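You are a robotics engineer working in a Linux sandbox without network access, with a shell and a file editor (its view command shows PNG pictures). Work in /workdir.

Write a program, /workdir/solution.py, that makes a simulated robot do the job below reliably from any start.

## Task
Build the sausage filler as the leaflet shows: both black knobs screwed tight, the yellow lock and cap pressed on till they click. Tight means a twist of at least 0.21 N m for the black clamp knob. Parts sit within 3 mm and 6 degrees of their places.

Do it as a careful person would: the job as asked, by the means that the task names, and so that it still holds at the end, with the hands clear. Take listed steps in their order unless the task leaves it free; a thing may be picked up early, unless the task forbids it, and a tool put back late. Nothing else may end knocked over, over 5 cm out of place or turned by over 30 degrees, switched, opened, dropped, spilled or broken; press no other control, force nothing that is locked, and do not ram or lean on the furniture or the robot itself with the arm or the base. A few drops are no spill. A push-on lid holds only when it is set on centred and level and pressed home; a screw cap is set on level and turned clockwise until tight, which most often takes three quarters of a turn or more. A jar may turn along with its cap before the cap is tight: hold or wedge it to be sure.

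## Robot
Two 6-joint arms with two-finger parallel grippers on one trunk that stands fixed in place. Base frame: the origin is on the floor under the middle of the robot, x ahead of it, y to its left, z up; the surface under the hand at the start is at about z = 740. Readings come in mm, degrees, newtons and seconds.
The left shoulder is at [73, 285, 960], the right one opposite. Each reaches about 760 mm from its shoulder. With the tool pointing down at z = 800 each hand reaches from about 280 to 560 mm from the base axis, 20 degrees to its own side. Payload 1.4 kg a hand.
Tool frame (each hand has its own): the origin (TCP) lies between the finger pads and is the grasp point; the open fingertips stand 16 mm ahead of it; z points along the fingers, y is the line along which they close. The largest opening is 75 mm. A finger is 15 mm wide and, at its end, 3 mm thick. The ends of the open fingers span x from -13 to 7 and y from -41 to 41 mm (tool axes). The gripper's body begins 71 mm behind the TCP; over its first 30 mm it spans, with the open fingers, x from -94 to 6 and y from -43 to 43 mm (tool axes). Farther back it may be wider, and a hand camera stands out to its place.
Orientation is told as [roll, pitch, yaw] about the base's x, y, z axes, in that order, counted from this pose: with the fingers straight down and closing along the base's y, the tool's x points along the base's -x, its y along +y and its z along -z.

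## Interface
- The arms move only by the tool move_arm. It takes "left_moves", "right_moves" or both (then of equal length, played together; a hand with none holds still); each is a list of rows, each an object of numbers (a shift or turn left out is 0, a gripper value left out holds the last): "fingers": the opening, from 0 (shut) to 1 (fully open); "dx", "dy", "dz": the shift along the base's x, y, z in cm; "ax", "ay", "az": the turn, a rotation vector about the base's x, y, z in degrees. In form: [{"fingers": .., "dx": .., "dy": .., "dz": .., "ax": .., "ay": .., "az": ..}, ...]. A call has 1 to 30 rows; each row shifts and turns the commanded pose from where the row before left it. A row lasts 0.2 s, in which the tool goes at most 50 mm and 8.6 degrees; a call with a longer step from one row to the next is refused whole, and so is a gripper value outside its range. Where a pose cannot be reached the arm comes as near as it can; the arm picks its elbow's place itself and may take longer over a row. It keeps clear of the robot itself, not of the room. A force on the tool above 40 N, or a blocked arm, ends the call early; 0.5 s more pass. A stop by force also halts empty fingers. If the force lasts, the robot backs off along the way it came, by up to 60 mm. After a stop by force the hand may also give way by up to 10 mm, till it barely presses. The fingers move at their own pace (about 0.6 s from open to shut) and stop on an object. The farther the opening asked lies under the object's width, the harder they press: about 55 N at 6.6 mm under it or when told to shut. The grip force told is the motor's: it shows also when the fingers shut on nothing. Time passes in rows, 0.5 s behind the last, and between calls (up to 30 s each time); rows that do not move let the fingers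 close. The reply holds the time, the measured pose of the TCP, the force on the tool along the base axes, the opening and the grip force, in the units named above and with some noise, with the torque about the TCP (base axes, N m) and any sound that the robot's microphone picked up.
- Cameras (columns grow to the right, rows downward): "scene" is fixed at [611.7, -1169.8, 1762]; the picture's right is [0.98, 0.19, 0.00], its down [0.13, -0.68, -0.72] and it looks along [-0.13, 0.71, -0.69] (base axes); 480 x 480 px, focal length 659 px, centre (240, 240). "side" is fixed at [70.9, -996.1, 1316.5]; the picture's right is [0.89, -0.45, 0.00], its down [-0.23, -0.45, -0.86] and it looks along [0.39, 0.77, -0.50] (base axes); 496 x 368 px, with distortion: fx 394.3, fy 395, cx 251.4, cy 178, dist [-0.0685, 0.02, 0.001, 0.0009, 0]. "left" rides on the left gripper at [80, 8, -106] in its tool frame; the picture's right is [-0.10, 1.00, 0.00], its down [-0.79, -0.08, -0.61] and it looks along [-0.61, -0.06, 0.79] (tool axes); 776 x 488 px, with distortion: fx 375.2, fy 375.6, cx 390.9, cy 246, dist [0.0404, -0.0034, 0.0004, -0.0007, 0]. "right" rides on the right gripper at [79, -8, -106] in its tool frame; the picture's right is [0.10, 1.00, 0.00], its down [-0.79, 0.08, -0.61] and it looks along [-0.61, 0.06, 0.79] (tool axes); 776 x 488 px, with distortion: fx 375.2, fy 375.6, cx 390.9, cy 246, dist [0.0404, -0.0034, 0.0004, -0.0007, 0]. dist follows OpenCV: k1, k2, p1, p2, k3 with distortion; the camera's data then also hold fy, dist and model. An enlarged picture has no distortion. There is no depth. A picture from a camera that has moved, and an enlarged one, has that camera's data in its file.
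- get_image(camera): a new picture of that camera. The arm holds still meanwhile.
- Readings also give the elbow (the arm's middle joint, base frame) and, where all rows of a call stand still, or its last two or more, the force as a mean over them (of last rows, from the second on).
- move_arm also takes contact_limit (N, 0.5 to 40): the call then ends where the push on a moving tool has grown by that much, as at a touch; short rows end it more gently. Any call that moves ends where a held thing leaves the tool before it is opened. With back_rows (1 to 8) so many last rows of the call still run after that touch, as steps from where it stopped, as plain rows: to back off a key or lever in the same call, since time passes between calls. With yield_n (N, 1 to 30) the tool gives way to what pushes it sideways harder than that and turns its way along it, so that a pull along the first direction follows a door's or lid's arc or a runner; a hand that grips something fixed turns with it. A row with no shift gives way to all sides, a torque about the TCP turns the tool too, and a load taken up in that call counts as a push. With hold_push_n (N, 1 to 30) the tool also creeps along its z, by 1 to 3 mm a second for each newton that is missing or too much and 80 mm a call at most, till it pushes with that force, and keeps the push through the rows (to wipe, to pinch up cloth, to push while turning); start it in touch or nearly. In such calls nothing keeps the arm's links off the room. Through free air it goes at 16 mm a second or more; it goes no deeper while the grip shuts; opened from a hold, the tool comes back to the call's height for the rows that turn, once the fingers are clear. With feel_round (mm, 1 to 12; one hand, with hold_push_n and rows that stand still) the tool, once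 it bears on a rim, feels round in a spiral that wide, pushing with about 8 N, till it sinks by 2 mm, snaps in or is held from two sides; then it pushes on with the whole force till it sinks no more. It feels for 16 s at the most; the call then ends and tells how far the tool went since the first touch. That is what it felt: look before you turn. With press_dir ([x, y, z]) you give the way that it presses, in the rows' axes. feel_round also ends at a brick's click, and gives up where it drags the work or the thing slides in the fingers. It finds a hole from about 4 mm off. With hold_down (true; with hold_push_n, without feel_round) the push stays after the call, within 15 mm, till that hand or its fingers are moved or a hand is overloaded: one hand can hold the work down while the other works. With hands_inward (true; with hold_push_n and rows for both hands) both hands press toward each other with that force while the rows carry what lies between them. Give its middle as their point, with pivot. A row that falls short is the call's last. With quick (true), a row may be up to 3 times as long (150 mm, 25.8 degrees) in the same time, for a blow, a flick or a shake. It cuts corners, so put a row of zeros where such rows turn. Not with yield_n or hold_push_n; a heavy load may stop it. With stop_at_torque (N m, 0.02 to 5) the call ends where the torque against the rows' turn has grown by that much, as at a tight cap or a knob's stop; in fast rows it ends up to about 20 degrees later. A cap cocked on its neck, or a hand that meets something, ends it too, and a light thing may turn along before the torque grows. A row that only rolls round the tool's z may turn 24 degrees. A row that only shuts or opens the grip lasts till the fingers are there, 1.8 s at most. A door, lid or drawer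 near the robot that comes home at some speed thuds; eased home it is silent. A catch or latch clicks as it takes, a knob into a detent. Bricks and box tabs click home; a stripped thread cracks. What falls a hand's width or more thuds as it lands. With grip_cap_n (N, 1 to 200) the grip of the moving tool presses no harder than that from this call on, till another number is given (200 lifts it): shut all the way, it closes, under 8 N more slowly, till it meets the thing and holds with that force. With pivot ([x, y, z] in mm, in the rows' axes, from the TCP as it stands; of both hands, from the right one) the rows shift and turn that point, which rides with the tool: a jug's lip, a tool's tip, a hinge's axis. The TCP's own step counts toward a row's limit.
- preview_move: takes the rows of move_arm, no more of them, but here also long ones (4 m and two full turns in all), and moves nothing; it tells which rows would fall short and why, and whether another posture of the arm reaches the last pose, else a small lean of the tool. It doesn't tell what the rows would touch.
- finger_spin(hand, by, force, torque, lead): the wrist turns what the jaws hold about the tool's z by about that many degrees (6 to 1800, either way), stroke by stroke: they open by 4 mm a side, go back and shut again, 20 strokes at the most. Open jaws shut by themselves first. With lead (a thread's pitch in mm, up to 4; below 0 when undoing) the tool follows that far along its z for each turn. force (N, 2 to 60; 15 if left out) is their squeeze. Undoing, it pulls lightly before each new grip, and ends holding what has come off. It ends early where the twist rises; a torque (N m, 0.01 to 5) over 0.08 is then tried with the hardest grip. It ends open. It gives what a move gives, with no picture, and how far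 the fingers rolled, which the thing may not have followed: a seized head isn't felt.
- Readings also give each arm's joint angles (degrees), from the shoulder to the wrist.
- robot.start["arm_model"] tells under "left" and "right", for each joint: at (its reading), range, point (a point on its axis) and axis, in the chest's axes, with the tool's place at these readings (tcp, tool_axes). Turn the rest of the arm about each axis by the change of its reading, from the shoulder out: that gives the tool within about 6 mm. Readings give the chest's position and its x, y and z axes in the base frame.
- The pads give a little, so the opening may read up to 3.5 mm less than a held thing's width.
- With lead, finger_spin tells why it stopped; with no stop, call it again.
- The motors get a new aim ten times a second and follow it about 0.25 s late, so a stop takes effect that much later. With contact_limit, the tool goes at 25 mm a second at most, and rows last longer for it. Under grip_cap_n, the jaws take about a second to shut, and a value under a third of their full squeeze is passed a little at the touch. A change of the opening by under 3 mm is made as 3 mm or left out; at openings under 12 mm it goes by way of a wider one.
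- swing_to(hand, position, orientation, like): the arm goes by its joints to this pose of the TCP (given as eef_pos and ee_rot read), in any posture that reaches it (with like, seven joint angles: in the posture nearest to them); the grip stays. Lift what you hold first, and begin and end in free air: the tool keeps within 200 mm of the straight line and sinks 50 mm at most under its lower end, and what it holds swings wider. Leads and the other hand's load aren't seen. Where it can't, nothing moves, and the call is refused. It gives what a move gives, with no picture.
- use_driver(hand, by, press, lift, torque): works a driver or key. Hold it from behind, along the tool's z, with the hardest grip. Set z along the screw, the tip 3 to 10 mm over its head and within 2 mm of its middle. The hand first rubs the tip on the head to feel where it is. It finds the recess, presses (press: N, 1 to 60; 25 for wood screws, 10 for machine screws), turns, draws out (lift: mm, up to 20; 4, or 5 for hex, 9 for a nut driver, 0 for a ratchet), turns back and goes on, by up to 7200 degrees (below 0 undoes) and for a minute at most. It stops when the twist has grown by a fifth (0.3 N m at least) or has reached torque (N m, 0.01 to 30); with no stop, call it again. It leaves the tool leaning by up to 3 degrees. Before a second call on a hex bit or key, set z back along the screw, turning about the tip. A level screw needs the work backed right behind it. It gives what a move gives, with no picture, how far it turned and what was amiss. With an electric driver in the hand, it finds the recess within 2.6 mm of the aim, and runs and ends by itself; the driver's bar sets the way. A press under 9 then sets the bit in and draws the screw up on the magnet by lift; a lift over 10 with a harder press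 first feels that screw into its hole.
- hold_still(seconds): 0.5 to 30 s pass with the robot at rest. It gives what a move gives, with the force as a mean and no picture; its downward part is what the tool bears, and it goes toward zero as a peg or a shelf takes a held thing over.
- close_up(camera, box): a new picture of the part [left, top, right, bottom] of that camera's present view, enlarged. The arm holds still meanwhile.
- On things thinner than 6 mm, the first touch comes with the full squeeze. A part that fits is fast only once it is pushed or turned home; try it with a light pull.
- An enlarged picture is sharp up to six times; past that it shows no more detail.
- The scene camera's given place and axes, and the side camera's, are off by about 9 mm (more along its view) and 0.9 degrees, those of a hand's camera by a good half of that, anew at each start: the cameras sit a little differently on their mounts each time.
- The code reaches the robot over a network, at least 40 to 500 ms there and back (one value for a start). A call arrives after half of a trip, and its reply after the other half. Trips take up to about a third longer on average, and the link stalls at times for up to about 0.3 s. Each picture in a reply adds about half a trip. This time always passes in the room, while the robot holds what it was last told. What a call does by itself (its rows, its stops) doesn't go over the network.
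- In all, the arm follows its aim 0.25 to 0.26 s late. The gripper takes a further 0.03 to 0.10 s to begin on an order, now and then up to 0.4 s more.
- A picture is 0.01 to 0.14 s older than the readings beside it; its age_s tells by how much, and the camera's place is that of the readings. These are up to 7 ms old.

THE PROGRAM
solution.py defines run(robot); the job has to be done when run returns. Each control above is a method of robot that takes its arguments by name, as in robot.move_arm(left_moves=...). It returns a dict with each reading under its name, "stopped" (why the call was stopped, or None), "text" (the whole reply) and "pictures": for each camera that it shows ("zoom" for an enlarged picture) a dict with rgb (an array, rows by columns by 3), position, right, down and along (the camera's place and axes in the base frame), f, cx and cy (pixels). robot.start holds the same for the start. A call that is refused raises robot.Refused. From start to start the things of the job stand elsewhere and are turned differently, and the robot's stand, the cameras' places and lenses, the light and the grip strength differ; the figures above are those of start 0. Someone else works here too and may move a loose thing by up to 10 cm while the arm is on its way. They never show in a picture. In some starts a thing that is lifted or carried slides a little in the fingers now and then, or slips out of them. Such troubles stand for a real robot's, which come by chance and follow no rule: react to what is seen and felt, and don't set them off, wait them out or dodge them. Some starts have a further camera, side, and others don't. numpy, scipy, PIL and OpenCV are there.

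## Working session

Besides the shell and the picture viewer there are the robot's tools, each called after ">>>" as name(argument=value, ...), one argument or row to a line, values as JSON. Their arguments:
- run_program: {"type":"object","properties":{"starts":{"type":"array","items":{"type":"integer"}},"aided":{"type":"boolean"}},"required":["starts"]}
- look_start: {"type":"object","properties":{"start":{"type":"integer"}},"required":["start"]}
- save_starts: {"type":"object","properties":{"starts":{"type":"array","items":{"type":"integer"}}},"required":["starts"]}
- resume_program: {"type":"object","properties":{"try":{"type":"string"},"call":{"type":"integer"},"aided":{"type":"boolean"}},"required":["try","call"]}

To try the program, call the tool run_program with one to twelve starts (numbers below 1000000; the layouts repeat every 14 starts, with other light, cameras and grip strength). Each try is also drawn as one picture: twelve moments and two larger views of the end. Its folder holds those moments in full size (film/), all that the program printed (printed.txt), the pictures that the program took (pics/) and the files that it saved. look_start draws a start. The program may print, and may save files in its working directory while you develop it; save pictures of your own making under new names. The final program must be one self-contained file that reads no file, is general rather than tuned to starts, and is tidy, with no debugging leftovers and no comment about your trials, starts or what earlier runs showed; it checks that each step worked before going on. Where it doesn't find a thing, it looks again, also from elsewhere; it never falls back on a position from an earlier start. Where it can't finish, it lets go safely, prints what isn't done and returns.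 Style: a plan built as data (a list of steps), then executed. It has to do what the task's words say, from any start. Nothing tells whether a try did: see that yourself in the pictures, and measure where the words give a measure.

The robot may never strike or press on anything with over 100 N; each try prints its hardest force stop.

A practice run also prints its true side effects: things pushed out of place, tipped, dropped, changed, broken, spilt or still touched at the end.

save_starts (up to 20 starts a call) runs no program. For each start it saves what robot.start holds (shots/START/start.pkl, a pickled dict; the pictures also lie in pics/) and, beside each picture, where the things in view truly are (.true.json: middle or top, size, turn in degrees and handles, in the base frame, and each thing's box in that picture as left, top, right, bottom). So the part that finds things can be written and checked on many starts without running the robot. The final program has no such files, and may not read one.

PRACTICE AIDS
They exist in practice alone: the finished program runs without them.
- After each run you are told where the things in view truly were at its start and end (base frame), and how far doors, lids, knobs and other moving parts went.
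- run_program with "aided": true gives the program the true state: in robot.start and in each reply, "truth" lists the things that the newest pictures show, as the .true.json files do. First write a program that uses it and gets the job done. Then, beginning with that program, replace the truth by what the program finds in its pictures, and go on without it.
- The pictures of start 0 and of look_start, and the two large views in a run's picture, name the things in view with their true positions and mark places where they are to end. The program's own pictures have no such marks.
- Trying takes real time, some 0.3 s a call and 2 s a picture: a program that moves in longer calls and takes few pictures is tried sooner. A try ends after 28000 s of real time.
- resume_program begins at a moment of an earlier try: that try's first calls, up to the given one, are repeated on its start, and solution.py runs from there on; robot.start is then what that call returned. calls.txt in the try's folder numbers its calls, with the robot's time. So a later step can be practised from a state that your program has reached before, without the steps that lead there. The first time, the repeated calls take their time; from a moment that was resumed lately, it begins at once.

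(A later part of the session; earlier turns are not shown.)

```bash
cd /workdir && cat src/d_vision.py src/e_arm.py
```

```text
# ---------------------------------------------------------------- pictures and model fitting

def camera_pose(picture):
    axes = np.array([picture["right"], picture["down"], picture["along"]], float).T
    u, _, vt = np.linalg.svd(axes)
    return pose(u @ vt, picture["position"])


class View:
    """One picture without distortion, and the camera that took it."""

    def __init__(self, picture, camera):
        self.camera = camera
        self.focal = np.array([picture["f"], picture.get("fy", picture["f"])], float)
        self.centre = np.array([picture["cx"], picture["cy"]], float) - 0.5
        rgb = np.ascontiguousarray(picture["rgb"], np.uint8)
        self.size = np.array(rgb.shape[1::-1])
        if picture.get("dist") is not None:
            maps = cv2.initUndistortRectifyMap(self.lens, np.array(picture["dist"], float), None, self.lens,
                                               rgb.shape[1::-1], cv2.CV_32FC1)
            rgb = cv2.remap(rgb, *maps, cv2.INTER_LINEAR, borderMode=cv2.BORDER_REPLICATE)
        self.tone = cv2.GaussianBlur(np.log(rgb.astype(np.float32) + 25), (0, 0), 0.8)
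        self.clear = np.ones(rgb.shape[:2], bool)
        few = self.tone[::8, ::8].reshape(-1, 3)
        plain = (np.ptp(few, axis=1) < 0.4) & (few.mean(1) > 4.55)
        self.grey = np.median(few[plain], 0) if plain.sum() > 50 else np.full(3, 5.0, np.float32)

    @property
    def lens(self):
        return np.array([[self.focal[0], 0, self.centre[0]], [0, self.focal[1], self.centre[1]], [0, 0, 1]])

    def screen(self, bodies):
        """Marks the pixels that these bodies, the camera's own hand, take up."""
        pixels = np.stack(np.meshgrid(*(np.arange(1.5, n, 4) for n in self.size)), -1)
        far = self.eye + 400 * self.rays(pixels.reshape(-1, 2))
        hidden = np.any([body.hides(self.eye, far) for body in bodies], 0).reshape(pixels.shape[:2])
        hidden = cv2.dilate(hidden.astype(np.uint8), np.ones((3, 3)))
        self.clear = cv2.resize(hidden, self.clear.shape[::-1], interpolation=cv2.INTER_NEAREST) == 0

    @property
    def eye(self):
        return self.camera.at[:3, 3]

    def project(self, points):
        """Pixels and depths of points."""
        local = carry(inverse(self.camera.at), points)
        depth = np.maximum(local[..., 2], 1e-3)
        return local[..., :2] / depth[..., None] * self.focal + self.centre, depth

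    def rays(self, pixels):
        flat = (np.asarray(pixels, float) - self.centre) / self.focal
        return np.concatenate([flat, np.ones_like(flat[..., :1])], -1) @ self.camera.at[:3, :3].T

    def covers(self, pixels, border=3):
        inside = ((pixels >= border) & (pixels <= self.size - 1 - border)).all(-1)
        cells = np.where(inside[..., None], pixels, 0).astype(int)
        return inside & self.clear[cells[..., 1], cells[..., 0]]

    def sees(self, points, bodies=()):
        pixels, depth = self.project(points)
        seen = self.covers(pixels) & (depth > 20)
        for body in bodies:
            if seen.any() and self.looks_past(body, points[seen]):
                seen[seen] = ~body.hides(self.eye, points[seen])
        return seen

    def looks_past(self, body, points):
        rays, offset = points - self.eye, body.middle - self.eye
        t = np.clip(rays @ offset / (rays ** 2).sum(1), 0, 1)
        return (np.linalg.norm(t[:, None] * rays - offset, axis=1) < body.shape.reach).any()


def sample(image, pixels):
    pixels = pixels.astype(np.float32)
    return cv2.remap(image, pixels[..., 0], pixels[..., 1], cv2.INTER_LINEAR, borderMode=cv2.BORDER_REPLICATE)


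class Trace:
    """The edges of one body that one view shows, and the picture's edges near them."""

    def __init__(self, view, body, bodies):
        self.view, self.body = view, body
        contours = body.shape.contours(carry(inverse(body.at), view.eye))
        self.total = len(contours)
        self.contours = contours[view.sees(carry(body.at, contours[:, :3]), bodies)]

    def project(self):
        """Points in space, their pixels and depths, and the edges' normals in the picture."""
        points = carry(self.body.at, self.contours[:, :3])
        pixels, depth = self.view.project(points)
        along = self.view.project(points + 0.1 * self.contours[:, 3:6] @ self.body.at[:3, :3].T)[0] - pixels
        along /= np.linalg.norm(along, axis=1, keepdims=True) + 1e-9
        return points, pixels, depth, np.c_[-along[:, 1], along[:, 0]]

    def search(self, reach):
        """Finds the strongest few edges within reach (mm) across each point."""
        _, pixels, depth, normals = self.project()
        self.scale = self.view.focal[0] / depth
        span = int(np.clip(reach * np.median(self.scale), 2, 60)) + 2
        strip = pixels[:, None] + np.arange(-span, span + 1)[None, :, None] * normals[:, None]
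        beside = normals[:, None, ::-1] * (1.5, -1.5)
        tone = sum(sample(self.view.tone, strip + k * beside) for k in (-1, 0, 1)) / 3
        slope = np.linalg.norm(tone[:, 2:] - tone[:, :-2], axis=2) / 2
        slope *= self.view.covers(strip[:, 1:-1], 2)
        before, here, after = slope[:, :-2], slope[:, 1:-1], slope[:, 2:]
        peaks = np.where((here > before) & (here >= after) & (here > 0.012), here, 0)
        best = np.argsort(-peaks, axis=1)[:, :4]
        before, here, after, self.strength = (np.take_along_axis(a, best, 1) for a in (before, here, after, peaks))
        offset = best - span + 2 + 0.5 * (after - before) / np.maximum(2 * here - before - after, 1e-6)
        self.found = pixels[:, None] + offset[..., None] * normals[:, None]

    def misfit(self, width):
        """For each point: its miss (mm), the miss's rate with a shift of the point, and its weight."""
        points, pixels, depth, normals = self.project()
        miss = ((self.found - pixels[:, None]) * normals[:, None]).sum(2) / self.scale[:, None]
        width = np.maximum(width, 0.8 / self.scale)[:, None]
        merit = np.minimum(self.strength, 0.15) ** 0.7 * np.exp(-0.5 * (miss / width) ** 2)
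        best = merit.argmax(1)[:, None]
        miss, strength = (np.take_along_axis(a, best, 1)[:, 0] for a in (miss, self.strength))
        weight = np.minimum(strength / 0.04, 1) * np.maximum(1 - (miss / (2.5 * width[:, 0])) ** 2, 0) ** 2
        flat = (pixels - self.view.centre) / self.view.focal
        rate = np.c_[normals, -(normals * flat).sum(1)] @ self.view.camera.at[:3, :3].T
        return points, miss, rate, weight


def fit(views, bodies, others=(), reaches=(3, 1.5, 0.7)):
    """Moves the bodies and cameras that have slack till the bodies' edges lie on the pictures'.

    Gives for each body the share of its edges in view that were found, and how many those are.
    """
    free = [b for b in dict.fromkeys([*bodies, *(v.camera for v in views)]) if b.slack is not None]
    starts = [b.at for b in free]
    stiffness = np.concatenate([1 / np.array(b.slack, float) ** 2 for b in free] or [np.zeros(0)])
    traces = []
    for reach in reaches:
        traces = [Trace(view, body, (*bodies, *others)) for view in views for body in bodies]
        traces = [trace for trace in traces if len(trace.contours) > 3]
        for trace in traces:
            trace.search(reach)
        for width in (0.6 * reach, 0.4 * reach, 0.3 * reach) if free else ():
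            lhs = np.diag(stiffness)
            rhs = stiffness * np.concatenate([between(b.at, start) for b, start in zip(free, starts)])
            for trace in traces:
                points, miss, rate, weight = trace.misfit(width)
                rows = np.zeros((len(miss), 6 * len(free)))
                for mover, sign in ((trace.body, 1), (trace.view.camera, -1)):
                    if mover in free:
                        k = 6 * free.index(mover)
                        rows[:, k:k + 6] = sign * np.c_[rate, np.radians(np.cross(points - mover.at[:3, 3], rate))]
                weight /= (0.5 * width) ** 2 + (1.0 / trace.scale) ** 2 + 0.15 ** 2
                lhs += rows.T @ (weight[:, None] * rows)
                rhs += rows.T @ (weight * miss)
            for body, step in zip(free, np.linalg.solve(lhs, rhs).reshape(-1, 6)):
                body.at = nudged(body.at, step)
    support = []
    for body in bodies:
        weights = [trace.misfit(0.3)[3] for trace in traces if trace.body is body]
        weights = np.concatenate(weights) if weights else np.zeros(0)
        support.append((float(weights.sum() / max(len(weights), 1)), len(weights)))
    return support


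def slide(view, body, others, reach, step=None):
    """The shifts across the line of sight that best lay the body's edges on the picture's, best first."""
    trace = Trace(view, body, (body, *others))
    if len(trace.contours) < 8:
        return [np.zeros(3)]
    _, pixels, depth, normals = trace.project()
    scale = view.focal[0] / np.median(depth)
    step = step or max(reach / 16, 1 / scale)
    soft = cv2.GaussianBlur(view.tone, (0, 0), max(0.5 * step * scale, 0.5))
    slopes = np.dstack([cv2.Sobel(soft, -1, 1, 0), cv2.Sobel(soft, -1, 0, 1)]) * np.float32(step * scale / 8)
    ticks = np.arange(-int(reach / step), int(reach / step) + 1) * step
    grid = np.stack(np.meshgrid(ticks, ticks), -1)
    every = slice(None, None, len(pixels) // 200 + 1)
    spots = pixels[every] + grid.reshape(-1, 1, 2) * scale
    normals = normals[every].astype(np.float32)
    across, down = sample(slopes[..., :3], spots), sample(slopes[..., 3:], spots)
    right = np.linalg.norm(across * normals[:, :1] + down * normals[:, 1:], axis=2)
    wrong = np.linalg.norm(down * normals[:, :1] - across * normals[:, 1:], axis=2)
    score = (np.sqrt(np.clip(right - wrong, 0, 0.25)) * view.covers(spots)).mean(1).reshape(grid.shape[:2])
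    score = score.astype(np.float32)
    peaks = np.argwhere(score == cv2.dilate(score, np.ones((3, 3))))
    peaks = sorted(peaks.tolist(), key=lambda at: -score[at[0], at[1]])[:4]
    return [view.camera.at[:3, :2] @ grid[row, column] for row, column in peaks]



def hue_mask(view, hue):
    """Which pixels have that colour, with the table's grey taken as neutral."""
    red, green, blue = cv2.split(np.log((np.exp(view.tone) - 17) / (np.exp(view.grey) - 17)))
    warm, mellow = red - green, green - blue
    tint = np.maximum(np.abs(warm), np.abs(mellow))
    tests = {"red": lambda: (warm > 0.75) & (warm > 3 * mellow),
             "blue": lambda: warm + mellow < -0.4,
             "yellow": lambda: mellow - 1.2 * warm > 0.32,
             "wood": lambda: (mellow > 0.18) & (warm > 0.25 * mellow) & (warm < 0.9 * mellow),
             "black": lambda: (tint < 0.25) & (green < -0.65),
             "white": lambda: (tint < 0.2) & (green > -0.6),
             "grey": lambda: (tint < 0.15) & (green > -0.9)}
    return view.clear & tests[hue]()


def from_above(view, image, level, corner, size, step):
    """A picture laid flat on a level: columns run along x, rows along y."""
    ground = np.array([[step, 0, corner[0]], [0, step, corner[1]], [0, 0, level], [0, 0, 1]], float)
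    return cv2.warpPerspective(image, view.lens @ inverse(view.camera.at)[:3] @ ground, tuple(size),
                               flags=cv2.INTER_LINEAR | cv2.WARP_INVERSE_MAP)


def scan(view, shape, mask, stances, spot, reach, step):
    """Slides a shape, in each of its stances, over the table round a spot. Gives (score, pose) of the best fits."""
    level = np.median(carry(stances[0], shape.contours(np.array([0, 0, 1e3]))[:, :3])[:, 2])
    half, rim = int(reach / step), int(1.5 * shape.reach / step) + 4
    ground = (level, np.subtract(spot, (half + rim) * step), (2 * (half + rim) + 1,) * 2, step)
    mask = from_above(view, mask, *ground)
    if mask.sum() * step ** 2 < 60:
        return []
    tone = cv2.GaussianBlur(from_above(view, view.tone, *ground), (0, 0), 0.6)
    across, down = cv2.Sobel(tone, -1, 1, 0) / 8, cv2.Sobel(tone, -1, 0, 1) / 8
    field = np.dstack([(across ** 2 - down ** 2).sum(2), 2 * (across * down).sum(2)])
    inside = cv2.erode(from_above(view, view.clear.astype(np.uint8), *ground), np.ones((5, 5)))
    field *= (cv2.dilate(mask, np.ones((3, 3))) * inside / (np.linalg.norm(field, axis=2) + 0.03 ** 2))[..., None]
    field = cv2.GaussianBlur(field, (0, 0), 0.7)
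    found = []
    for stance in stances:
        at = shift(*spot) @ stance
        eye = carry(inverse(at), view.eye)
        contours = shape.contours(eye)
        contours = contours[~shape.hides(eye, contours[:, :3])]
        points = carry(at, np.stack([contours[:, :3], contours[:, :3] + 0.1 * contours[:, 3:6]]))
        flat = view.eye + (points - view.eye) * ((level - view.eye[2]) / (points[..., 2:] - view.eye[2]))
        angle = 2 * np.arctan2(*(flat[1] - flat[0]).T[1::-1])
        cells = np.rint((flat[0, :, :2] - spot) / step).astype(int) + rim
        keep = ((cells >= 0) & (cells <= 2 * rim)).all(1)
        stencil = np.zeros((2 * rim + 1, 2 * rim + 1, 2), np.float32)
        np.add.at(stencil, (cells[keep, 1], cells[keep, 0]), -np.c_[np.cos(angle), np.sin(angle)][keep])
        score = cv2.matchTemplate(field, stencil, cv2.TM_CCORR) / max(keep.sum(), 20)
        for row, column in np.argwhere((score == cv2.dilate(score, np.ones((9, 9)))) & (score > 0.12)):
            found.append((float(score[row, column]), shift((column - half) * step, (row - half) * step) @ at))
    return sorted(found, key=lambda item: -item[0])


# ---------------------------------------------------------------- the arms

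SHOULDER = np.array([60.0, 300.0, 960.0])
REACH_OUT, UPPER_ARM, FOREARM, WRIST, ELBOW_BEND = 20.0, 264.0, 252.2, 74.1, 13.76
TOOL = np.array([44.0, 0.0, 166.2])
LOWEST = np.array([-148.0, -88.0, 2.0, -88.0, 2.0, -118.0])
HIGHEST = np.array([173.0, 118.0, 175.0, 88.0, 178.0, 118.0])
PLAY = np.array([0.3, 1.0, 0.7, 0.62, 0.68, 0.52])
STIFFNESS = np.array([40.0, 45.0, 55.0, 10.0, 10.0, 9.0])
BACKLASH = np.array([0.16, 0.07, 0.02, 0.02, 0.05, 0.06])
OTHER_FINGER = np.diag([1.0, -1.0, 1.0, 1.0])
WIDEST = 75.0


def turns(axis, angles):
    i, j = ((1, 2), (2, 0), (0, 1))[axis]
    angles = np.radians(angles)
    out = np.zeros(np.shape(angles) + (3, 3))
    out[..., axis, axis] = 1
    out[..., i, i] = out[..., j, j] = np.cos(angles)
    out[..., j, i] = np.sin(angles)
    out[..., i, j] = -out[..., j, i]
    return out


def chain(side, joints):
    """The tool's poses, and the places of the shoulder, the elbow and the two wrist joints."""
    q = np.moveaxis(np.asarray(joints, float), -1, 0)
    swing = turns(2, -side * q[0])
    shoulder = SHOULDER * (1, side, 1) + REACH_OUT * swing[..., 0]
    elbow = shoulder + UPPER_ARM * (swing @ turns(1, q[1]))[..., 2]
    wrist = elbow + FOREARM * (swing @ turns(1, q[1] + q[2] - ELBOW_BEND))[..., 2]
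    pitch = swing @ turns(1, q[1] + q[2] + q[3])
    knuckle = wrist + WRIST * pitch[..., 2]
    tool = np.zeros(q.shape[1:] + (4, 4))
    tool[..., :3, :3] = pitch @ turns(0, side * (90 - q[4])) @ turns(2, -side * q[5])
    tool[..., :3, 3] = knuckle + tool[..., :3, :3] @ TOOL
    tool[..., 3, 3] = 1
    return tool, np.stack([shoulder, elbow, wrist, knuckle], -2)


def solve(side, tools):
    """The joint angles that give the tool's poses; NaN where they are out of reach."""
    tools = np.asarray(tools, float)
    knuckle = tools[..., :3, 3] - tools[..., :3, :3] @ TOOL - SHOULDER * (1, side, 1)
    swing = np.degrees(np.arctan2(knuckle[..., 1], knuckle[..., 0]))
    rest = turns(2, -swing) @ tools[..., :3, :3]
    pitch = np.degrees(np.arctan2(rest[..., 0, 2], rest[..., 2, 2])) % 360
    rest = turns(1, -pitch) @ rest
    sway = np.degrees(np.arctan2(-rest[..., 1, 2], rest[..., 2, 2]))
    spin = np.degrees(np.arctan2(-rest[..., 0, 1], rest[..., 0, 0]))
    out = np.hypot(knuckle[..., 0], knuckle[..., 1]) - REACH_OUT - WRIST * np.sin(np.radians(pitch))
    up = knuckle[..., 2] - WRIST * np.cos(np.radians(pitch))
    cosine = (out ** 2 + up ** 2 - UPPER_ARM ** 2 - FOREARM ** 2) / (2 * UPPER_ARM * FOREARM)
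    bend = np.arccos(np.where(np.abs(cosine) <= 1, cosine, np.nan))
    lift = np.degrees(np.arctan2(out, up) - np.arctan2(FOREARM * np.sin(bend), UPPER_ARM + FOREARM * np.cos(bend)))
    elbow = np.degrees(bend) + ELBOW_BEND
    return np.stack([-side * swing, lift, elbow, pitch - lift - elbow, 90 - side * sway, -side * spin], -1)


def headroom(joints):
    """How many degrees the joints keep from their limits and from a stretched elbow."""
    lowest = np.maximum(LOWEST, (-80, -88, ELBOW_BEND + 8, -88, 12, -118))
    highest = np.minimum(HIGHEST, (100, 118, 175, 88, 168, 118))
    return np.nan_to_num(np.minimum(joints - lowest, highest - joints).min(-1), nan=-90)


def hand_points():
    """Points of one finger, its pad on y = 0, and of the rest of the hand, in the tool's axes."""
    finger = [(x, y, z) for z in spaced(-62, 16)
              for x in spaced(np.interp(z, (-52, -41, 16), (-96, -59, -5)), 6.5, 8)
              for y in (0, np.interp(z, (-54, -11, 15), (25.5, 7.7, 3.1)))]
    return np.array(finger), np.vstack([solid.skin(14) for solid in HOUSING.solids])


FINGER_POINTS, HOUSING_POINTS = hand_points()


def hand_skin(opening):
    finger = FINGER_POINTS + (0, opening / 2, 0)
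    return np.vstack([finger, finger * (1, -1, 1), HOUSING_POINTS])


class Arm:
    """What is known of one arm. Its joints' readings are off by the offsets and lag their aim by sag and play."""

    def __init__(self, name, start):
        self.name, self.side = name, 1 if name == "left" else -1
        self.shoulder = SHOULDER * (1, self.side, 1)
        self.offsets, self.root, self.sag = np.zeros(6), np.eye(4), np.zeros(6)
        self.held = self.grip = self.aim = self.push = None
        self.read(start, True)
        picture = start["pictures"][name]
        self.mount = self.seen_mount = inverse(chain(self.side, self.reading)[0]) @ camera_pose(picture)
        self.lens = picture["f"], np.array([picture["cx"], picture["cy"]]), np.array(picture["rgb"].shape[1::-1], float)

    def read(self, reply, reset):
        rotation = Rotation.from_euler("xyz", reply[self.name + "_ee_rot"], degrees=True).as_matrix()
        self.reading = solve(self.side, pose(rotation, reply[self.name + "_eef_pos"]) @ FINGERS_DOWN)
        if np.isnan(self.reading).any():
            self.reading = np.delete(np.array(reply[self.name + "_joint angles"], float), 2)
        if reset:
            self.aim, self.push = self.reading.copy(), np.zeros(6)
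        self.opening = float(reply[self.name + "_gripper_width"])
        self.force = np.array(reply[self.name + "_force"], float)
        self.torque = np.array(reply[self.name + "_ft_torque"], float)
        self.sensed = self.reading + BACKLASH * np.clip((self.reading - self.aim + self.push) / (0.7 * PLAY), -1, 1)
        if self.held is not None:
            self.held.at = self.tool @ self.grip

    @property
    def joints(self):
        return self.sensed + self.offsets

    @property
    def tool(self):
        return self.tools(self.joints)

    def tools(self, joints):
        return self.root @ chain(self.side, joints)[0]

    def solve(self, tools):
        return solve(self.side, inverse(self.root) @ tools)

    def posture(self, swing, radius, tilt, twist=0.0, height=990.0):
        """The joints for a hand in the arm's own plane, turned about its axis by the twist."""
        spot = self.shoulder * (1, 1, 0) + carry(turn("z", swing), (radius, 0, height))
        return solve(self.side, hand_at(spot, swing, tilt) @ turn("z", -twist))

    def hand(self):
        """The fingers and the palm as bodies."""
        tool, gap = self.tool, shift(0, self.opening / 2)
        return [Body(BLADE, tool @ gap), Body(BLADE, tool @ OTHER_FINGER @ gap), Body(PALM, tool)]

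    def view(self, picture):
        view = View(picture, Body(None, self.tool @ self.mount))
        view.screen(self.hand())
        return view

    def rates(self, joints, point):
        """How a point given in the tool's axes moves with each joint, in mm a degree."""
        moved = self.tools(np.asarray(joints)[..., None, :] + np.vstack([np.zeros(6), 0.01 * np.eye(6)]))
        places = moved[..., :3, :3] @ point + moved[..., :3, 3]
        return (places[..., 1:, :] - places[..., :1, :]) / 0.01

    def give(self, joints, force, point=(0, 0, 0)):
        """How far the aim must lie beyond the joints for the tool to push with that force."""
        torques = (self.rates(joints, np.array(point, float)) @ np.asarray(force, float)[..., None])[..., 0]
        return torques * np.degrees(1) ** 2 / 1000 / STIFFNESS

    def aims(self, path, force=(0, 0, 0)):
        """The aims that draw the joints along a path in spite of their friction, their load and a force to exert."""
        pushes = self.give(path, force)
        if self.held is not None:
            pushes += self.give(path, self.held.kind.weight * UP, carry(self.grip, self.held.kind.centre))
        pushes = self.push + np.minimum(np.arange(1, len(path) + 1) / min(len(path), 3), 1)[:, None] * (pushes - self.push)
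        moves = np.diff(np.vstack([self.joints, path]), axis=0)
        lead, done, out = self.aim - self.push + self.offsets - self.joints, np.zeros(6), []
        lead = lead.clip(self.sag - 1.3 * PLAY - BACKLASH, self.sag + 1.3 * PLAY + BACKLASH)
        for joints, move in zip(path, moves):
            done = np.where(done * move < 0, 0, done) + move
            lead = np.where(np.abs(done) > 0.08, self.sag + np.sign(done) * (PLAY + BACKLASH), lead)
            out.append(joints - self.offsets + lead)
        self.driven, self.push = np.sign(done) * (np.abs(done) > 0.08), pushes[-1]
        return np.array(out) + pushes

    def learn(self):
        """Takes what the joints that were just driven through free air fell short by as their sag."""
        self.sag += 0.6 * np.abs(self.driven) * (self.aim - self.push - self.reading - self.sag - self.driven * PLAY)

    def rows(self, aims):
        """The rows that lead through these aims, split where a step would be too long."""
        rows, tools = [], chain(self.side, np.vstack([self.aim, aims]))[0]
        for a, b in zip(tools, tools[1:]):
            step = between(a, b) * (0.1, 0.1, 0.1, 1, 1, 1)
            count = int(max(norm(step[:3]) / 4.9, norm(step[3:]) / 8.5)) + 1
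            rows += [dict(zip(("dx", "dy", "dz", "ax", "ay", "az"), (step / count).tolist()))] * count
        return rows


def paced(side, paths, pace):
    """Spreads joint paths of equal length over rows, with a soft start and end; pace is in mm a row."""
    costs = []
    for arm_side, path in zip(side, paths):
        tools = chain(arm_side, path)[0]
        steps = np.array([between(a, b) for a, b in zip(tools, tools[1:])])
        costs += [np.linalg.norm(steps[:, :3], axis=1), 6.5 * np.linalg.norm(steps[:, 3:], axis=1),
                  5.0 * np.abs(np.diff(path, axis=0)).max(1)]
    covered = np.r_[0, np.cumsum(np.max(costs, 0) + 1e-9)]
    count = int(np.ceil(covered[-1] / pace))
    speeds = np.r_[0.35, 0.7, np.ones(count - 2), 0.7, 0.35] if count > 2 else np.ones(max(count, 1))
    marks = np.cumsum(speeds) / speeds.sum() * covered[-1]
    return [np.stack([np.interp(marks, covered, column) for column in path.T], 1) for path in paths]


def joined(*corners):
    """A fine path through joint angles."""
    parts = [np.linspace(a, b, int(np.abs(b - a).max() / 2) + 2)[1:] for a, b in zip(corners, corners[1:])]
    return np.vstack([corners[0], *parts])
```

```bash
cd /workdir && cat src/f_calibration.py src/i_rig.py src/j_survey.py src/k_scene.py
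```

```text
# ---------------------------------------------------------------- calibration

def fit_mount(arm, pictures):
    """Finds where the camera sits on the hand from pictures of the open fingers. Gives the edges' support."""
    camera = Body(None, arm.mount, (4, 4, 8, 0.6, 0.6, 0.6))
    views = [View(picture, camera) for picture in pictures]
    gap = shift(0, arm.opening / 2)
    fingers = [Body(FINGER, gap), Body(FINGER, OTHER_FINGER @ gap)]
    for view in views:
        view.tone = np.minimum(view.tone, view.grey - 0.25)
    tries = []
    for depth in (-14, -7, 0, 7, 14):
        camera.at = arm.mount @ shift(z=depth)
        tries.append((min(fit(views, fingers, reaches=(9, 5, 2.5, 1)))[0], camera.at))
    support, mount = max(tries, key=lambda item: item[0])
    if support > 0.45:
        arm.mount = arm.seen_mount = mount
    return support


def sight_base(view, guess, yaws=range(0, 180, 10), reach=80):
    """Finds the base in one view whatever the camera's error. Gives the support and the camera's pose on the base."""
    red = hue_mask(view, "red").astype(np.uint8)
    sharp, flat = copy.copy(view), copy.copy(view)
    flat.tone = cv2.GaussianBlur(np.dstack([cv2.morphologyEx(red, cv2.MORPH_CLOSE, np.ones((3, 3)))] * 3)
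                                 .astype(np.float32), (0, 0), 1.5)
    found = scan(flat, ROUGH_BASE, red, [shift(z=TABLE) @ turn("z", yaw) for yaw in yaws], guess, reach, 5.0)
    base, tries = Body(BASE, np.eye(4)), [(0, None)]

    def polish(camera):
        sharp.camera = Body(None, camera, (20, 20, 20, 4, 4, 4))
        support, count = fit([sharp], [base], reaches=(6, 3, 3, 1.5, 0.7))[0]
        tries.append((support * (count > 150), sharp.camera.at))
        return max(tries, key=lambda item: item[0])

    best = tries[0]
    for (_, at), flip in itertools.product(found[:6], (0, 180)):
        if best[0] < 0.8 or flip:
            flat.camera = Body(None, inverse(at @ turn("z", flip)) @ view.camera.at, (20, 20, 20, 4, 4, 4))
            fit([flat], [Body(ROUGH_BASE, base.at)], reaches=(24, 14, 14, 7, 3))
            best = polish(flat.camera.at)
        if best[0] >= 0.8 and flip:
            break
    for _ in range(14):
        if 0 < best[0] < 0.82:
            best = polish(nudged(shift(z=60), CHANCE.normal(0, (2, 2, 4, 1.5, 1.5, 1.5))) @ shift(z=-60) @ best[1])
    return best


ERROR_SPREAD = np.array([0.5, 0.5, 0.4, 3, 2, 3] + [0.3] * 6 + [2.5, 4, 1.2, 0.35, 0.35, 1e-3])


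def arm_model(arm, errors):
    """The joints' offsets, the camera's mount and the root's pose for errors given in units of their spread."""
    offsets, tweak, slip = (errors * ERROR_SPREAD).reshape(3, 6)
    usual = solve(arm.side, hand_at((400, 250 * arm.side, 800)))
    root = chain(arm.side, np.array([usual, usual + offsets]))[0][:, :3, 3]
    return offsets, nudged(np.eye(4), tweak) @ arm.seen_mount, nudged(shift(*root[0]), slip) @ shift(*-root[1])


def calibrate(arms, rounds):
    """Fits the arms' errors to rounds of sightings (arm, its joints, its camera's pose on the base).

    The base stands still within a round. Gives its pose in the last one, and each sighting's miss there.
    """
    count, middle = len(ERROR_SPREAD) * len(arms), np.array([0, 0, 60.0])
    sightings = [sighting for sightings in rounds for sighting in sightings]
    turn_of = np.repeat(np.arange(len(rounds)), [len(sightings) for sightings in rounds])
    joints = np.array([sensed for _, sensed, _ in sightings])
    backwards = np.array([inverse(camera) for _, _, camera in sightings])

    def bases(x):
        found = np.zeros_like(backwards)
        for arm, errors in zip(arms, x[:count].reshape(len(arms), -1)):
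            offsets, mount, root = arm_model(arm, errors)
            own = [sighting[0] is arm for sighting in sightings]
            found[own] = root @ chain(arm.side, joints[own] + offsets)[0] @ mount @ backwards[own]
        return found

    def misses(x):
        places = np.array([turn("z", -yaw) @ shift(-px, -py, -TABLE) for px, py, yaw in x[count:].reshape(-1, 3)])
        seen = places[turn_of] @ bases(x)
        spins = Rotation.from_matrix(seen[:, :3, :3]).as_rotvec(degrees=True)
        return np.c_[(seen[:, :3, :3] @ middle + seen[:, :3, 3] - middle) / 0.55, spins / 0.16]

    x = np.zeros(count)
    for base in bases(x)[np.searchsorted(turn_of, np.arange(len(rounds)))]:
        x = np.r_[x, base[:2, 3], bearing(base[:, 0])]
    for loss in ("soft_l1", "cauchy"):
        x = least_squares(lambda x: np.r_[x[:count], misses(x).ravel()], x, loss=loss, f_scale=3, max_nfev=20).x
    for arm, errors in zip(arms, x[:count].reshape(len(arms), -1)):
        arm.offsets, arm.mount, arm.root = arm_model(arm, errors)
    return shift(*x[-3:-1], TABLE) @ turn("z", x[-1]), np.abs(misses(x)[-len(rounds[-1]):]).max(1)


# ---------------------------------------------------------------- the robot's controls

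class Rig:
    """The robot with both arms, driven by joint paths."""

    def __init__(self, robot):
        self.robot = robot
        self.arms = [Arm(name, robot.start) for name in ("left", "right")]
        self.heard = ""

    def other(self, arm):
        return self.arms[arm is self.arms[0]]

    def call(self, control, moving, **arguments):
        """Runs a control and takes in its readings. Tells whether it ran to its end."""
        reply = getattr(self.robot, control)(**arguments)
        ended = not reply["stopped"] and "commanded pose is now" not in reply["text"]
        for arm in self.arms:
            arm.read(reply, arm in moving and not (ended and control == "move_arm"))
        self.heard = reply["text"]
        return ended

    def send(self, aims, rest=0, **options):
        """Leads arms through their aims together and lets them rest for some rows."""
        rows = {arm: arm.rows(path) for arm, path in aims.items()}
        count = max(map(len, rows.values())) + rest
        for arm, path in aims.items():
            rows[arm] += [{}] * (count - len(rows[arm]))
            arm.aim = path[-1]
        return all(self.call("move_arm", aims, **{arm.name + "_moves": rows[arm][k:k + 30] for arm in aims}, **options)
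                   for k in range(0, count, 30))

    def follow(self, paths, pace=35.0, rest=0, free=True, force=(0, 0, 0), **options):
        """Leads arms along joint paths; free tells that they touch nothing."""
        spread = paced([arm.side for arm in paths], list(paths.values()), pace)
        ended = self.send({arm: arm.aims(path, force) for arm, path in zip(paths, spread)}, rest, **options)
        for arm in paths if ended and free else ():
            arm.learn()
        return ended

    def swing(self, goals, rest=0):
        """Leads arms together straight to these joint angles."""
        return self.follow({arm: np.linspace(arm.joints, goal, 40) for arm, goal in goals.items()}, rest=rest)

    def fingers(self, arm, gap, **options):
        row = {"fingers": float(np.clip(gap / WIDEST, 0, 1))}
        return self.call("move_arm", [arm], **{arm.name + "_moves": [row]}, **options)

    def picture(self, arm, points=None):
        """A picture of the hand's camera, enlarged as far as it still holds these points."""
        zoom = 1.0
        if points is not None:
            local = carry(inverse(arm.tool @ arm.mount), points)
            focal, centre, size = arm.lens
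            pixels = (local[:, :2] / np.maximum(local[:, 2:], 20) * focal + centre).clip(0, size)
            zoom = min(5.0, (size / (np.ptp(pixels, axis=0) + 30)).min())
        if zoom < 1.25:
            return self.robot.get_image(camera=arm.name)["pictures"][arm.name]
        half = size / zoom / 2
        middle = ((pixels.min(0) + pixels.max(0)) / 2).clip(half, size - half)
        return self.robot.close_up(camera=arm.name, box=np.r_[middle - half, middle + half].tolist())["pictures"]["zoom"]

    def look(self, arm, points=None):
        return arm.view(self.picture(arm, points))


# ---------------------------------------------------------------- the first look round

SURVEY = ((35, 220, 0, -45), (35, 400, 7, 45), (10, 440, 12, 45), (0, 330, 4, 0), (-10, 440, 12, -45),
          (-35, 400, 7, -45), (-35, 220, 0, 45))
CLEAR_HEIGHT = 972.0


def around(point, size):
    return np.asarray(point) + size * np.array(list(itertools.product((-1, 1), repeat=3)))


def vantages(arm, point, nearest, farthest, count=2500):
    """Postures from which the hand's camera has the point in view, clear of the fingers."""
    turned = (turns(2, CHANCE.uniform(-110, 110, count)) @ turns(1, CHANCE.uniform(-25, 45, count))
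              @ FINGERS_DOWN[:3, :3] @ turns(0, CHANCE.uniform(-25, 25, count)))
    ray = arm.mount[:3, :3] @ (0, -0.29, 0.96)
    tools = np.tile(np.eye(4), (count, 1, 1))
    tools[:, :3, :3] = turned
    tools[:, :3, 3] = point - turned @ arm.mount[:3, 3] - CHANCE.uniform(nearest, farthest, (count, 1)) * (turned @ ray)
    joints = arm.solve(tools)
    return joints[(headroom(joints) > 10) & (tools[:, 0, 3] > 240) & (tools[:, 1, 3] * arm.side > -90)]


def stays_high(arm, goal):
    tools = arm.tools(np.linspace(arm.joints, goal, 9))
    lowest = (tools[:, 2:3, :3] @ hand_skin(arm.opening)[::5].T + tools[:, 2:3, 3:]).min((1, 2))
    return lowest[-1] > CLEAR_HEIGHT and lowest.min() > min(CLEAR_HEIGHT - 15, lowest[0] - 1)


def rest_posture(arm):
    return arm.posture(45 * arm.side, 230, 0, -30 * arm.side, 1000)


def measure_cameras(rig):
    """Finds where each camera sits on its hand, and shuts the fingers out of its way."""
    pictures = {arm: [] for arm in rig.arms}
    for posture in ((0, 230, -3, 0), (10, 300, 2, 0), SURVEY[0]):
        rig.swing({arm: arm.posture(*posture) for arm in rig.arms}, rest=1)
        for arm in rig.arms:
            pictures[arm].append(rig.picture(arm))
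    for arm in rig.arms:
        fit_mount(arm, pictures[arm])
        rig.fingers(arm, 0)


def sweep(rig, offset=0.0):
    """Pictures of the whole table, each with its arm and that arm's readings."""
    shots = []
    for swing, *posture in SURVEY:
        rig.swing({arm: arm.posture(swing + offset, *posture) for arm in rig.arms}, rest=1)
        shots += [(arm, arm.sensed, rig.picture(arm)) for arm in rig.arms]
    rig.swing({arm: rest_posture(arm) for arm in rig.arms})
    return shots


def view_of(shot):
    arm, sensed, picture = shot
    then = copy.copy(arm)
    then.sensed, then.opening = sensed, 0.0
    return then.view(picture)


def spot_base(shots):
    """Roughly where the base stands: the largest red patch that turns out to have its shape."""
    patches = []
    for k, shot in enumerate(shots):
        view = view_of(shot)
        _, _, stats, middles = cv2.connectedComponentsWithStats(hue_mask(view, "red").astype(np.uint8))
        for area, ray in zip(stats[1:, cv2.CC_STAT_AREA], view.rays(middles[1:])):
            depth = (TABLE + 35 - view.eye[2]) / min(ray[2], -1e-6)
            if depth < 700 and area * (depth / view.focal[0]) ** 2 > 6000:
                patches.append((area * depth, k, (view.eye + depth * ray)[:2]))
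    for _, k, spot in sorted(patches, key=lambda patch: -patch[0])[:8]:
        view = view_of(shots[k])
        support, camera = sight_base(view, spot)
        if support > 0.62:
            return (view.camera.at @ inverse(camera))[:2, 3]
    return None


def calibrate_on_base(rig, spot):
    """Looks at the base from many postures to learn the arms' errors. Gives the base's pose."""
    middle, sightings = np.r_[spot, TABLE + 50], []
    for arm in rig.arms:
        choices, used, good = vantages(arm, middle, 280, 600), [arm.joints], 0
        for _ in range(8):
            novelty = np.min([np.linalg.norm((choices - q) * (1, 1, 0.5, 1, 1.5, 0.7), axis=1) for q in used], 0)
            goal = next((choices[k] for k in np.argsort(-novelty) if stays_high(arm, choices[k])), None)
            if goal is None or good == 4:
                break
            used.append(goal)
            rig.swing({arm: goal}, rest=1)
            support, camera = sight_base(rig.look(arm, around(middle, 85)), spot)
            if support > 0.74:
                sightings.append((arm, arm.sensed, camera))
                good += 1
        if good < 2:
            raise Failed(f"the {arm.name} hand's camera cannot make out the base")
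        rig.swing({arm: arm.posture(0, 280, 8, 0, 1020)})
        rig.swing({arm: rest_posture(arm)})
    return calibrate(rig.arms, [sightings])[0]


# ---------------------------------------------------------------- what stands where

CELL, CORNER, CELLS = 4.0, np.array([100.0, -800.0]), (225, 400)
GROUND = np.dstack([*np.meshgrid(*(low + CELL * np.arange(n) for low, n in zip(CORNER, CELLS))),
                    np.full(CELLS[::-1], TABLE)])


def on_map(image, points):
    cells = np.rint((np.asarray(points)[..., :2] - CORNER) / CELL).astype(int).clip(0, np.subtract(CELLS, 1))
    return image[cells[..., 1], cells[..., 0]]


def morph(mask, operation, size):
    disc = cv2.getStructuringElement(cv2.MORPH_ELLIPSE, (size, size))
    return cv2.morphologyEx(mask.astype(np.uint8), operation, disc) > 0


def floor_maps(shots):
    """For each cell of the table: how far the pictures agree that it is bare, and that it bears wood."""
    bare, wood, seen = np.zeros((3, *CELLS[::-1]))
    for shot in shots:
        view = view_of(shot)
        edges = cv2.morphologyEx(cv2.GaussianBlur(view.tone[..., 1], (0, 0), 1), cv2.MORPH_GRADIENT, np.ones((3, 3)))
        plain = morph(hue_mask(view, "grey") & (edges < 0.065), cv2.MORPH_OPEN, 7)
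        weight = (view.project(GROUND)[1] > 50) * (300 / np.linalg.norm(GROUND - view.eye, axis=2)) ** 3
        for total, mask, level in ((bare, plain, 0), (wood, hue_mask(view, "wood"), 7), (seen, view.clear, 0)):
            total += weight * from_above(view, mask.astype(np.float32), TABLE + level, CORNER, CELLS, CELL)
    return bare / (seen + 1e-3), wood / (seen + 1e-3)


def table_top(bare):
    """The cells of the table: the hull of the largest bare patch."""
    patches = cv2.findContours(morph(bare > 0.6, cv2.MORPH_OPEN, 7).astype(np.uint8), cv2.RETR_EXTERNAL,
                               cv2.CHAIN_APPROX_SIMPLE)[0]
    hull = cv2.convexHull(max(patches, key=cv2.contourArea))
    return cv2.fillConvexPoly(np.zeros(bare.shape, np.uint8), hull, 1) > 0


def find_leaflet(bare):
    """The leaflet: a straight foot with bare table before it and print behind it."""
    dark, reach, best = (1 - bare).astype(np.float32), 64, (-1, None)
    offsets = np.dstack(np.meshgrid(*[CELL * np.arange(-reach, reach + 1)] * 2))
    for yaw in range(-70, 71, 2):
        depth, along = np.moveaxis(offsets @ turn("z", yaw)[:2, :2], 2, 0)
        strips = [((depth > low) & (depth < high) & (np.abs(along) < 210)).astype(np.float32)
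                  for low, high in ((-24, -10), (-4, 4), (10, 110))]
        before, foot, behind = (cv2.filter2D(dark, -1, strip / strip.sum()) for strip in strips)
        score = (foot - before) * np.minimum(np.minimum(behind, 0.9 - behind), 0.3)
        row, column = np.unravel_index(score.argmax(), score.shape)
        if score[row, column] > best[0]:
            best = (score[row, column], shift(*GROUND[row, column]) @ turn("z", yaw))
    return Body(LEAFLET, best[1])


class Part(Body):
    """A part of the filler; its seat is its pose on the base once it is built in."""

    def __init__(self, kind, at):
        super().__init__(kind.shape, at)
        self.kind, self.seat = kind, None


def judge(view, mask, kind, at, others, play=5.0):
    """Fits a lying part to a view. Gives the edges' support, the share of the part in view, and the pose."""
    body = Body(kind.shape, at, (play, play, 0.7, 1, 1, 6))
    skin = carry(at, kind.shape.skin[:150])
    share = view.sees(skin, others).mean()
    if share < 0.4:
        return 0.0, 0.0, at
    support = fit([view], [body], others, (play, 2.5, 1.2))[0][0]
    skin = carry(body.at @ inverse(at), skin)
    pixels = view.project(skin[view.sees(skin, (body, *others))])[0].astype(int)
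    hue = mask[pixels[:, 1], pixels[:, 0]].mean() if len(pixels) else 0.0
    return support * min(hue / 0.55, 1), share, body.at


def spot_parts(view, mask, kind, stances, spot, reach, others, least=0.2):
    """The poses round a spot at which one view may show such a part, with their support."""
    found, tried = [], []
    step = float(np.clip(kind.shape.reach / 12, 1.5, 3))
    for score, at in scan(view, kind.shape, mask.astype(np.uint8), stances, spot, reach, step)[:40]:
        if len(tried) < 3 and score > least and all(norm(between(at, old) * (1, 1, 1, .3, .3, .3)) > 12 for old in tried):
            tried.append(at)
            least = max(least, 0.7 * score)
            support, _, at = judge(view, mask, kind, at, others)
            found.append((support, at))
    return [item for item in found if item[0] > 0.45]


def lying(kind, level):
    return shift(z=TABLE + level) @ kind.yaws @ kind.lying


def find_parts(shots, stances, marks, others, depth):
    """Looks for the kinds of parts, in their stances, in the best few pictures of each marked patch of the table.

    Gives parts, each with how well all pictures bear it out.
    """
    spots, counts = np.unique(np.round(GROUND[marks][:, :2] / 100) * 100, axis=0, return_counts=True)
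    spots, sights, guesses = spots[counts > 5], [], []
    if not len(spots) or not stances:
        return []
    corners = np.array([around((*spot, TABLE + 20), np.array([50, 50, 20])) for spot in spots])
    for shot in shots:
        view = view_of(shot)
        seen = view.sees(corners.reshape(-1, 3), others).reshape(len(spots), -1).mean(1)
        sights.append(np.sqrt(seen) / np.linalg.norm(corners.mean(1) - view.eye, axis=1))
    for shot, sight in zip(shots, sights):
        view = view_of(shot)
        masks = {hue: hue_mask(view, hue) for hue in {kind.hue for kind in stances}}
        for spot, kind in itertools.product(spots[sight > np.sort(sights, 0)[-depth - 1]], stances):
            found = spot_parts(view, masks[kind.hue], kind, stances[kind], spot, 58, others)
            guesses += [(support, Part(kind, at)) for support, at in found]
    kept = []
    for _, part in sorted(guesses, key=lambda guess: -guess[0]):
        if all(old.kind is not part.kind or norm(old.middle - part.middle) > 6 for old in kept):
            kept.append(part)
    merits = np.zeros((len(kept), 2))
    for shot in shots:
        view = view_of(shot)
        masks = {hue: hue_mask(view, hue) for hue in {kind.hue for kind in stances}}
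        for merit, part in zip(merits, kept):
            support, share, _ = judge(view, masks[part.kind.hue], part.kind, part.at, others)
            merit += share * (300 / norm(part.middle - view.eye)) ** 2 * np.array([support, 1])
    return sorted(zip(merits[:, 0] / (merits[:, 1] + 0.1), kept), key=lambda item: -item[0])


def footprint(body, margin):
    """The cells of the table that lie under a body or near it."""
    cells = np.rint((body.skin[:, :2] - CORNER) / CELL).astype(np.int32)
    mask = cv2.fillConvexPoly(np.zeros(CELLS[::-1], np.uint8), cv2.convexHull(cells), 1)
    return morph(mask, cv2.MORPH_DILATE, 2 * int(margin / CELL) + 1)


def distance_map(free):
    return cv2.distanceTransform(free.astype(np.uint8), cv2.DIST_L2, 5) * CELL - CELL / 2


class Boards:
    """The low wooden rests, as far as the floor map shows them."""

    def __init__(self, wood):
        self.away = distance_map(~wood)

    def gaps(self, points):
        return np.maximum(on_map(self.away, points), points[:, 2] - TABLE - 15)


class Scene:
    """Where things stand, as last seen."""

    def __init__(self, base):
        self.base, self.parts = Body(BASE, base), []
        self.leaflet = self.boards = self.room = None
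        self.rests = {}

    @property
    def built(self):
        return [part for part in self.parts if part.seat is not None]

    @property
    def loose(self):
        return [part for part in self.parts if part.seat is None]

    def move_base(self, at):
        self.base.at = at
        for part in self.built:
            part.at = at @ part.seat

    def bodies(self, *without):
        return [body for body in (self.base, self.leaflet, *self.rests.values(), *self.parts) if body not in without]

    def obstacles(self, *without):
        return [body for body in (self.boards, *self.bodies()) if body not in without]

    def lacks(self, kind):
        return kind.count - sum(part.kind is kind for part in self.parts)

    def take_in(self, shots):
        """Finds the loose parts anew in pictures of the whole table and, the first time, what else stands on it."""
        bare, wood = floor_maps(shots)
        top, first = table_top(bare), self.leaflet is None
        self.leaflet = self.leaflet or find_leaflet(bare)
        self.parts = self.built
        reach = np.minimum(*(np.linalg.norm(GROUND[..., :2] - SHOULDER[:2] * (1, side), axis=2) for side in (1, -1)))
        marks = (bare < 0.72) & (reach < 770) & (GROUND[..., 0] > 180) & morph(top, cv2.MORPH_ERODE, 5)
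        marks = morph(marks & ~footprint(self.leaflet, 8) & ~footprint(self.base, 12), cv2.MORPH_OPEN, 3)
        for kinds, depth in ((KINDS[:-2], 2), (KINDS[-2:], 2), (KINDS, 8)):
            stances = {kind: lying(kind, kind.perch) for kind in kinds if self.lacks(kind)}
            for merit, part in find_parts(shots, stances, marks, self.bodies(), depth):
                apart = all(min(old.distance(part.skin).min(), part.distance(old.skin).min()) > -3 for old in self.parts)
                if merit > 0.5 and apart and self.lacks(part.kind):
                    self.parts.append(part)
                    marks &= ~footprint(part, 14)
            marks &= ~morph(wood > 0.3, cv2.MORPH_DILATE, 3)
        if first:
            self.map_out(shots, top, wood > 0.3)

    def map_out(self, shots, top, wood):
        """Notes the rests, and how far each cell of the table is from them, the leaflet and the table's edge."""
        for part in self.parts:
            level = shift(*part.at[:2, 3], TABLE) @ turn("z", bearing(part.at[:, 0]))
            if part.kind is BRIDGE:
                self.rests[BRIDGE] = Body(BRIDGE_REST, level)
            if part.kind is RING:
                self.rests[RING] = find_seal_board(shots, level, self.bodies())
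            if part.kind.hue == "yellow":
                wood &= ~footprint(part, 12)
        fixed = np.any([footprint(body, 0) for body in (self.leaflet, *self.rests.values())], 0)
        wood = morph(morph(wood & ~morph(fixed, cv2.MORPH_DILATE, 9), cv2.MORPH_CLOSE, 5), cv2.MORPH_OPEN, 5)
        self.boards = Boards(wood)
        self.room = distance_map(top & ~wood & ~fixed & (GROUND[..., 0] > 175))


def find_seal_board(shots, guess, others):
    """The board under the ring, with its two rails."""
    tries = [Body(SEAL_BOARD, guess @ turn("z", yaw)) for yaw in range(0, 180, 10)]
    merits = np.zeros(len(tries))
    for view in map(view_of, shots):
        if view.sees(tries[0].skin[:100], others).mean() > 0.5 and norm(guess[:3, 3] - view.eye) < 550:
            for k, board in enumerate(tries):
                support, count = fit([view], [Body(SEAL_BOARD, board.at, (3, 3, 1, 1, 1, 4))], others, (5, 2.5, 1.2))[0]
                merits[k] += support * count
    return tries[int((2 * merits + np.roll(merits, 1) + np.roll(merits, -1)).argmax())]
```

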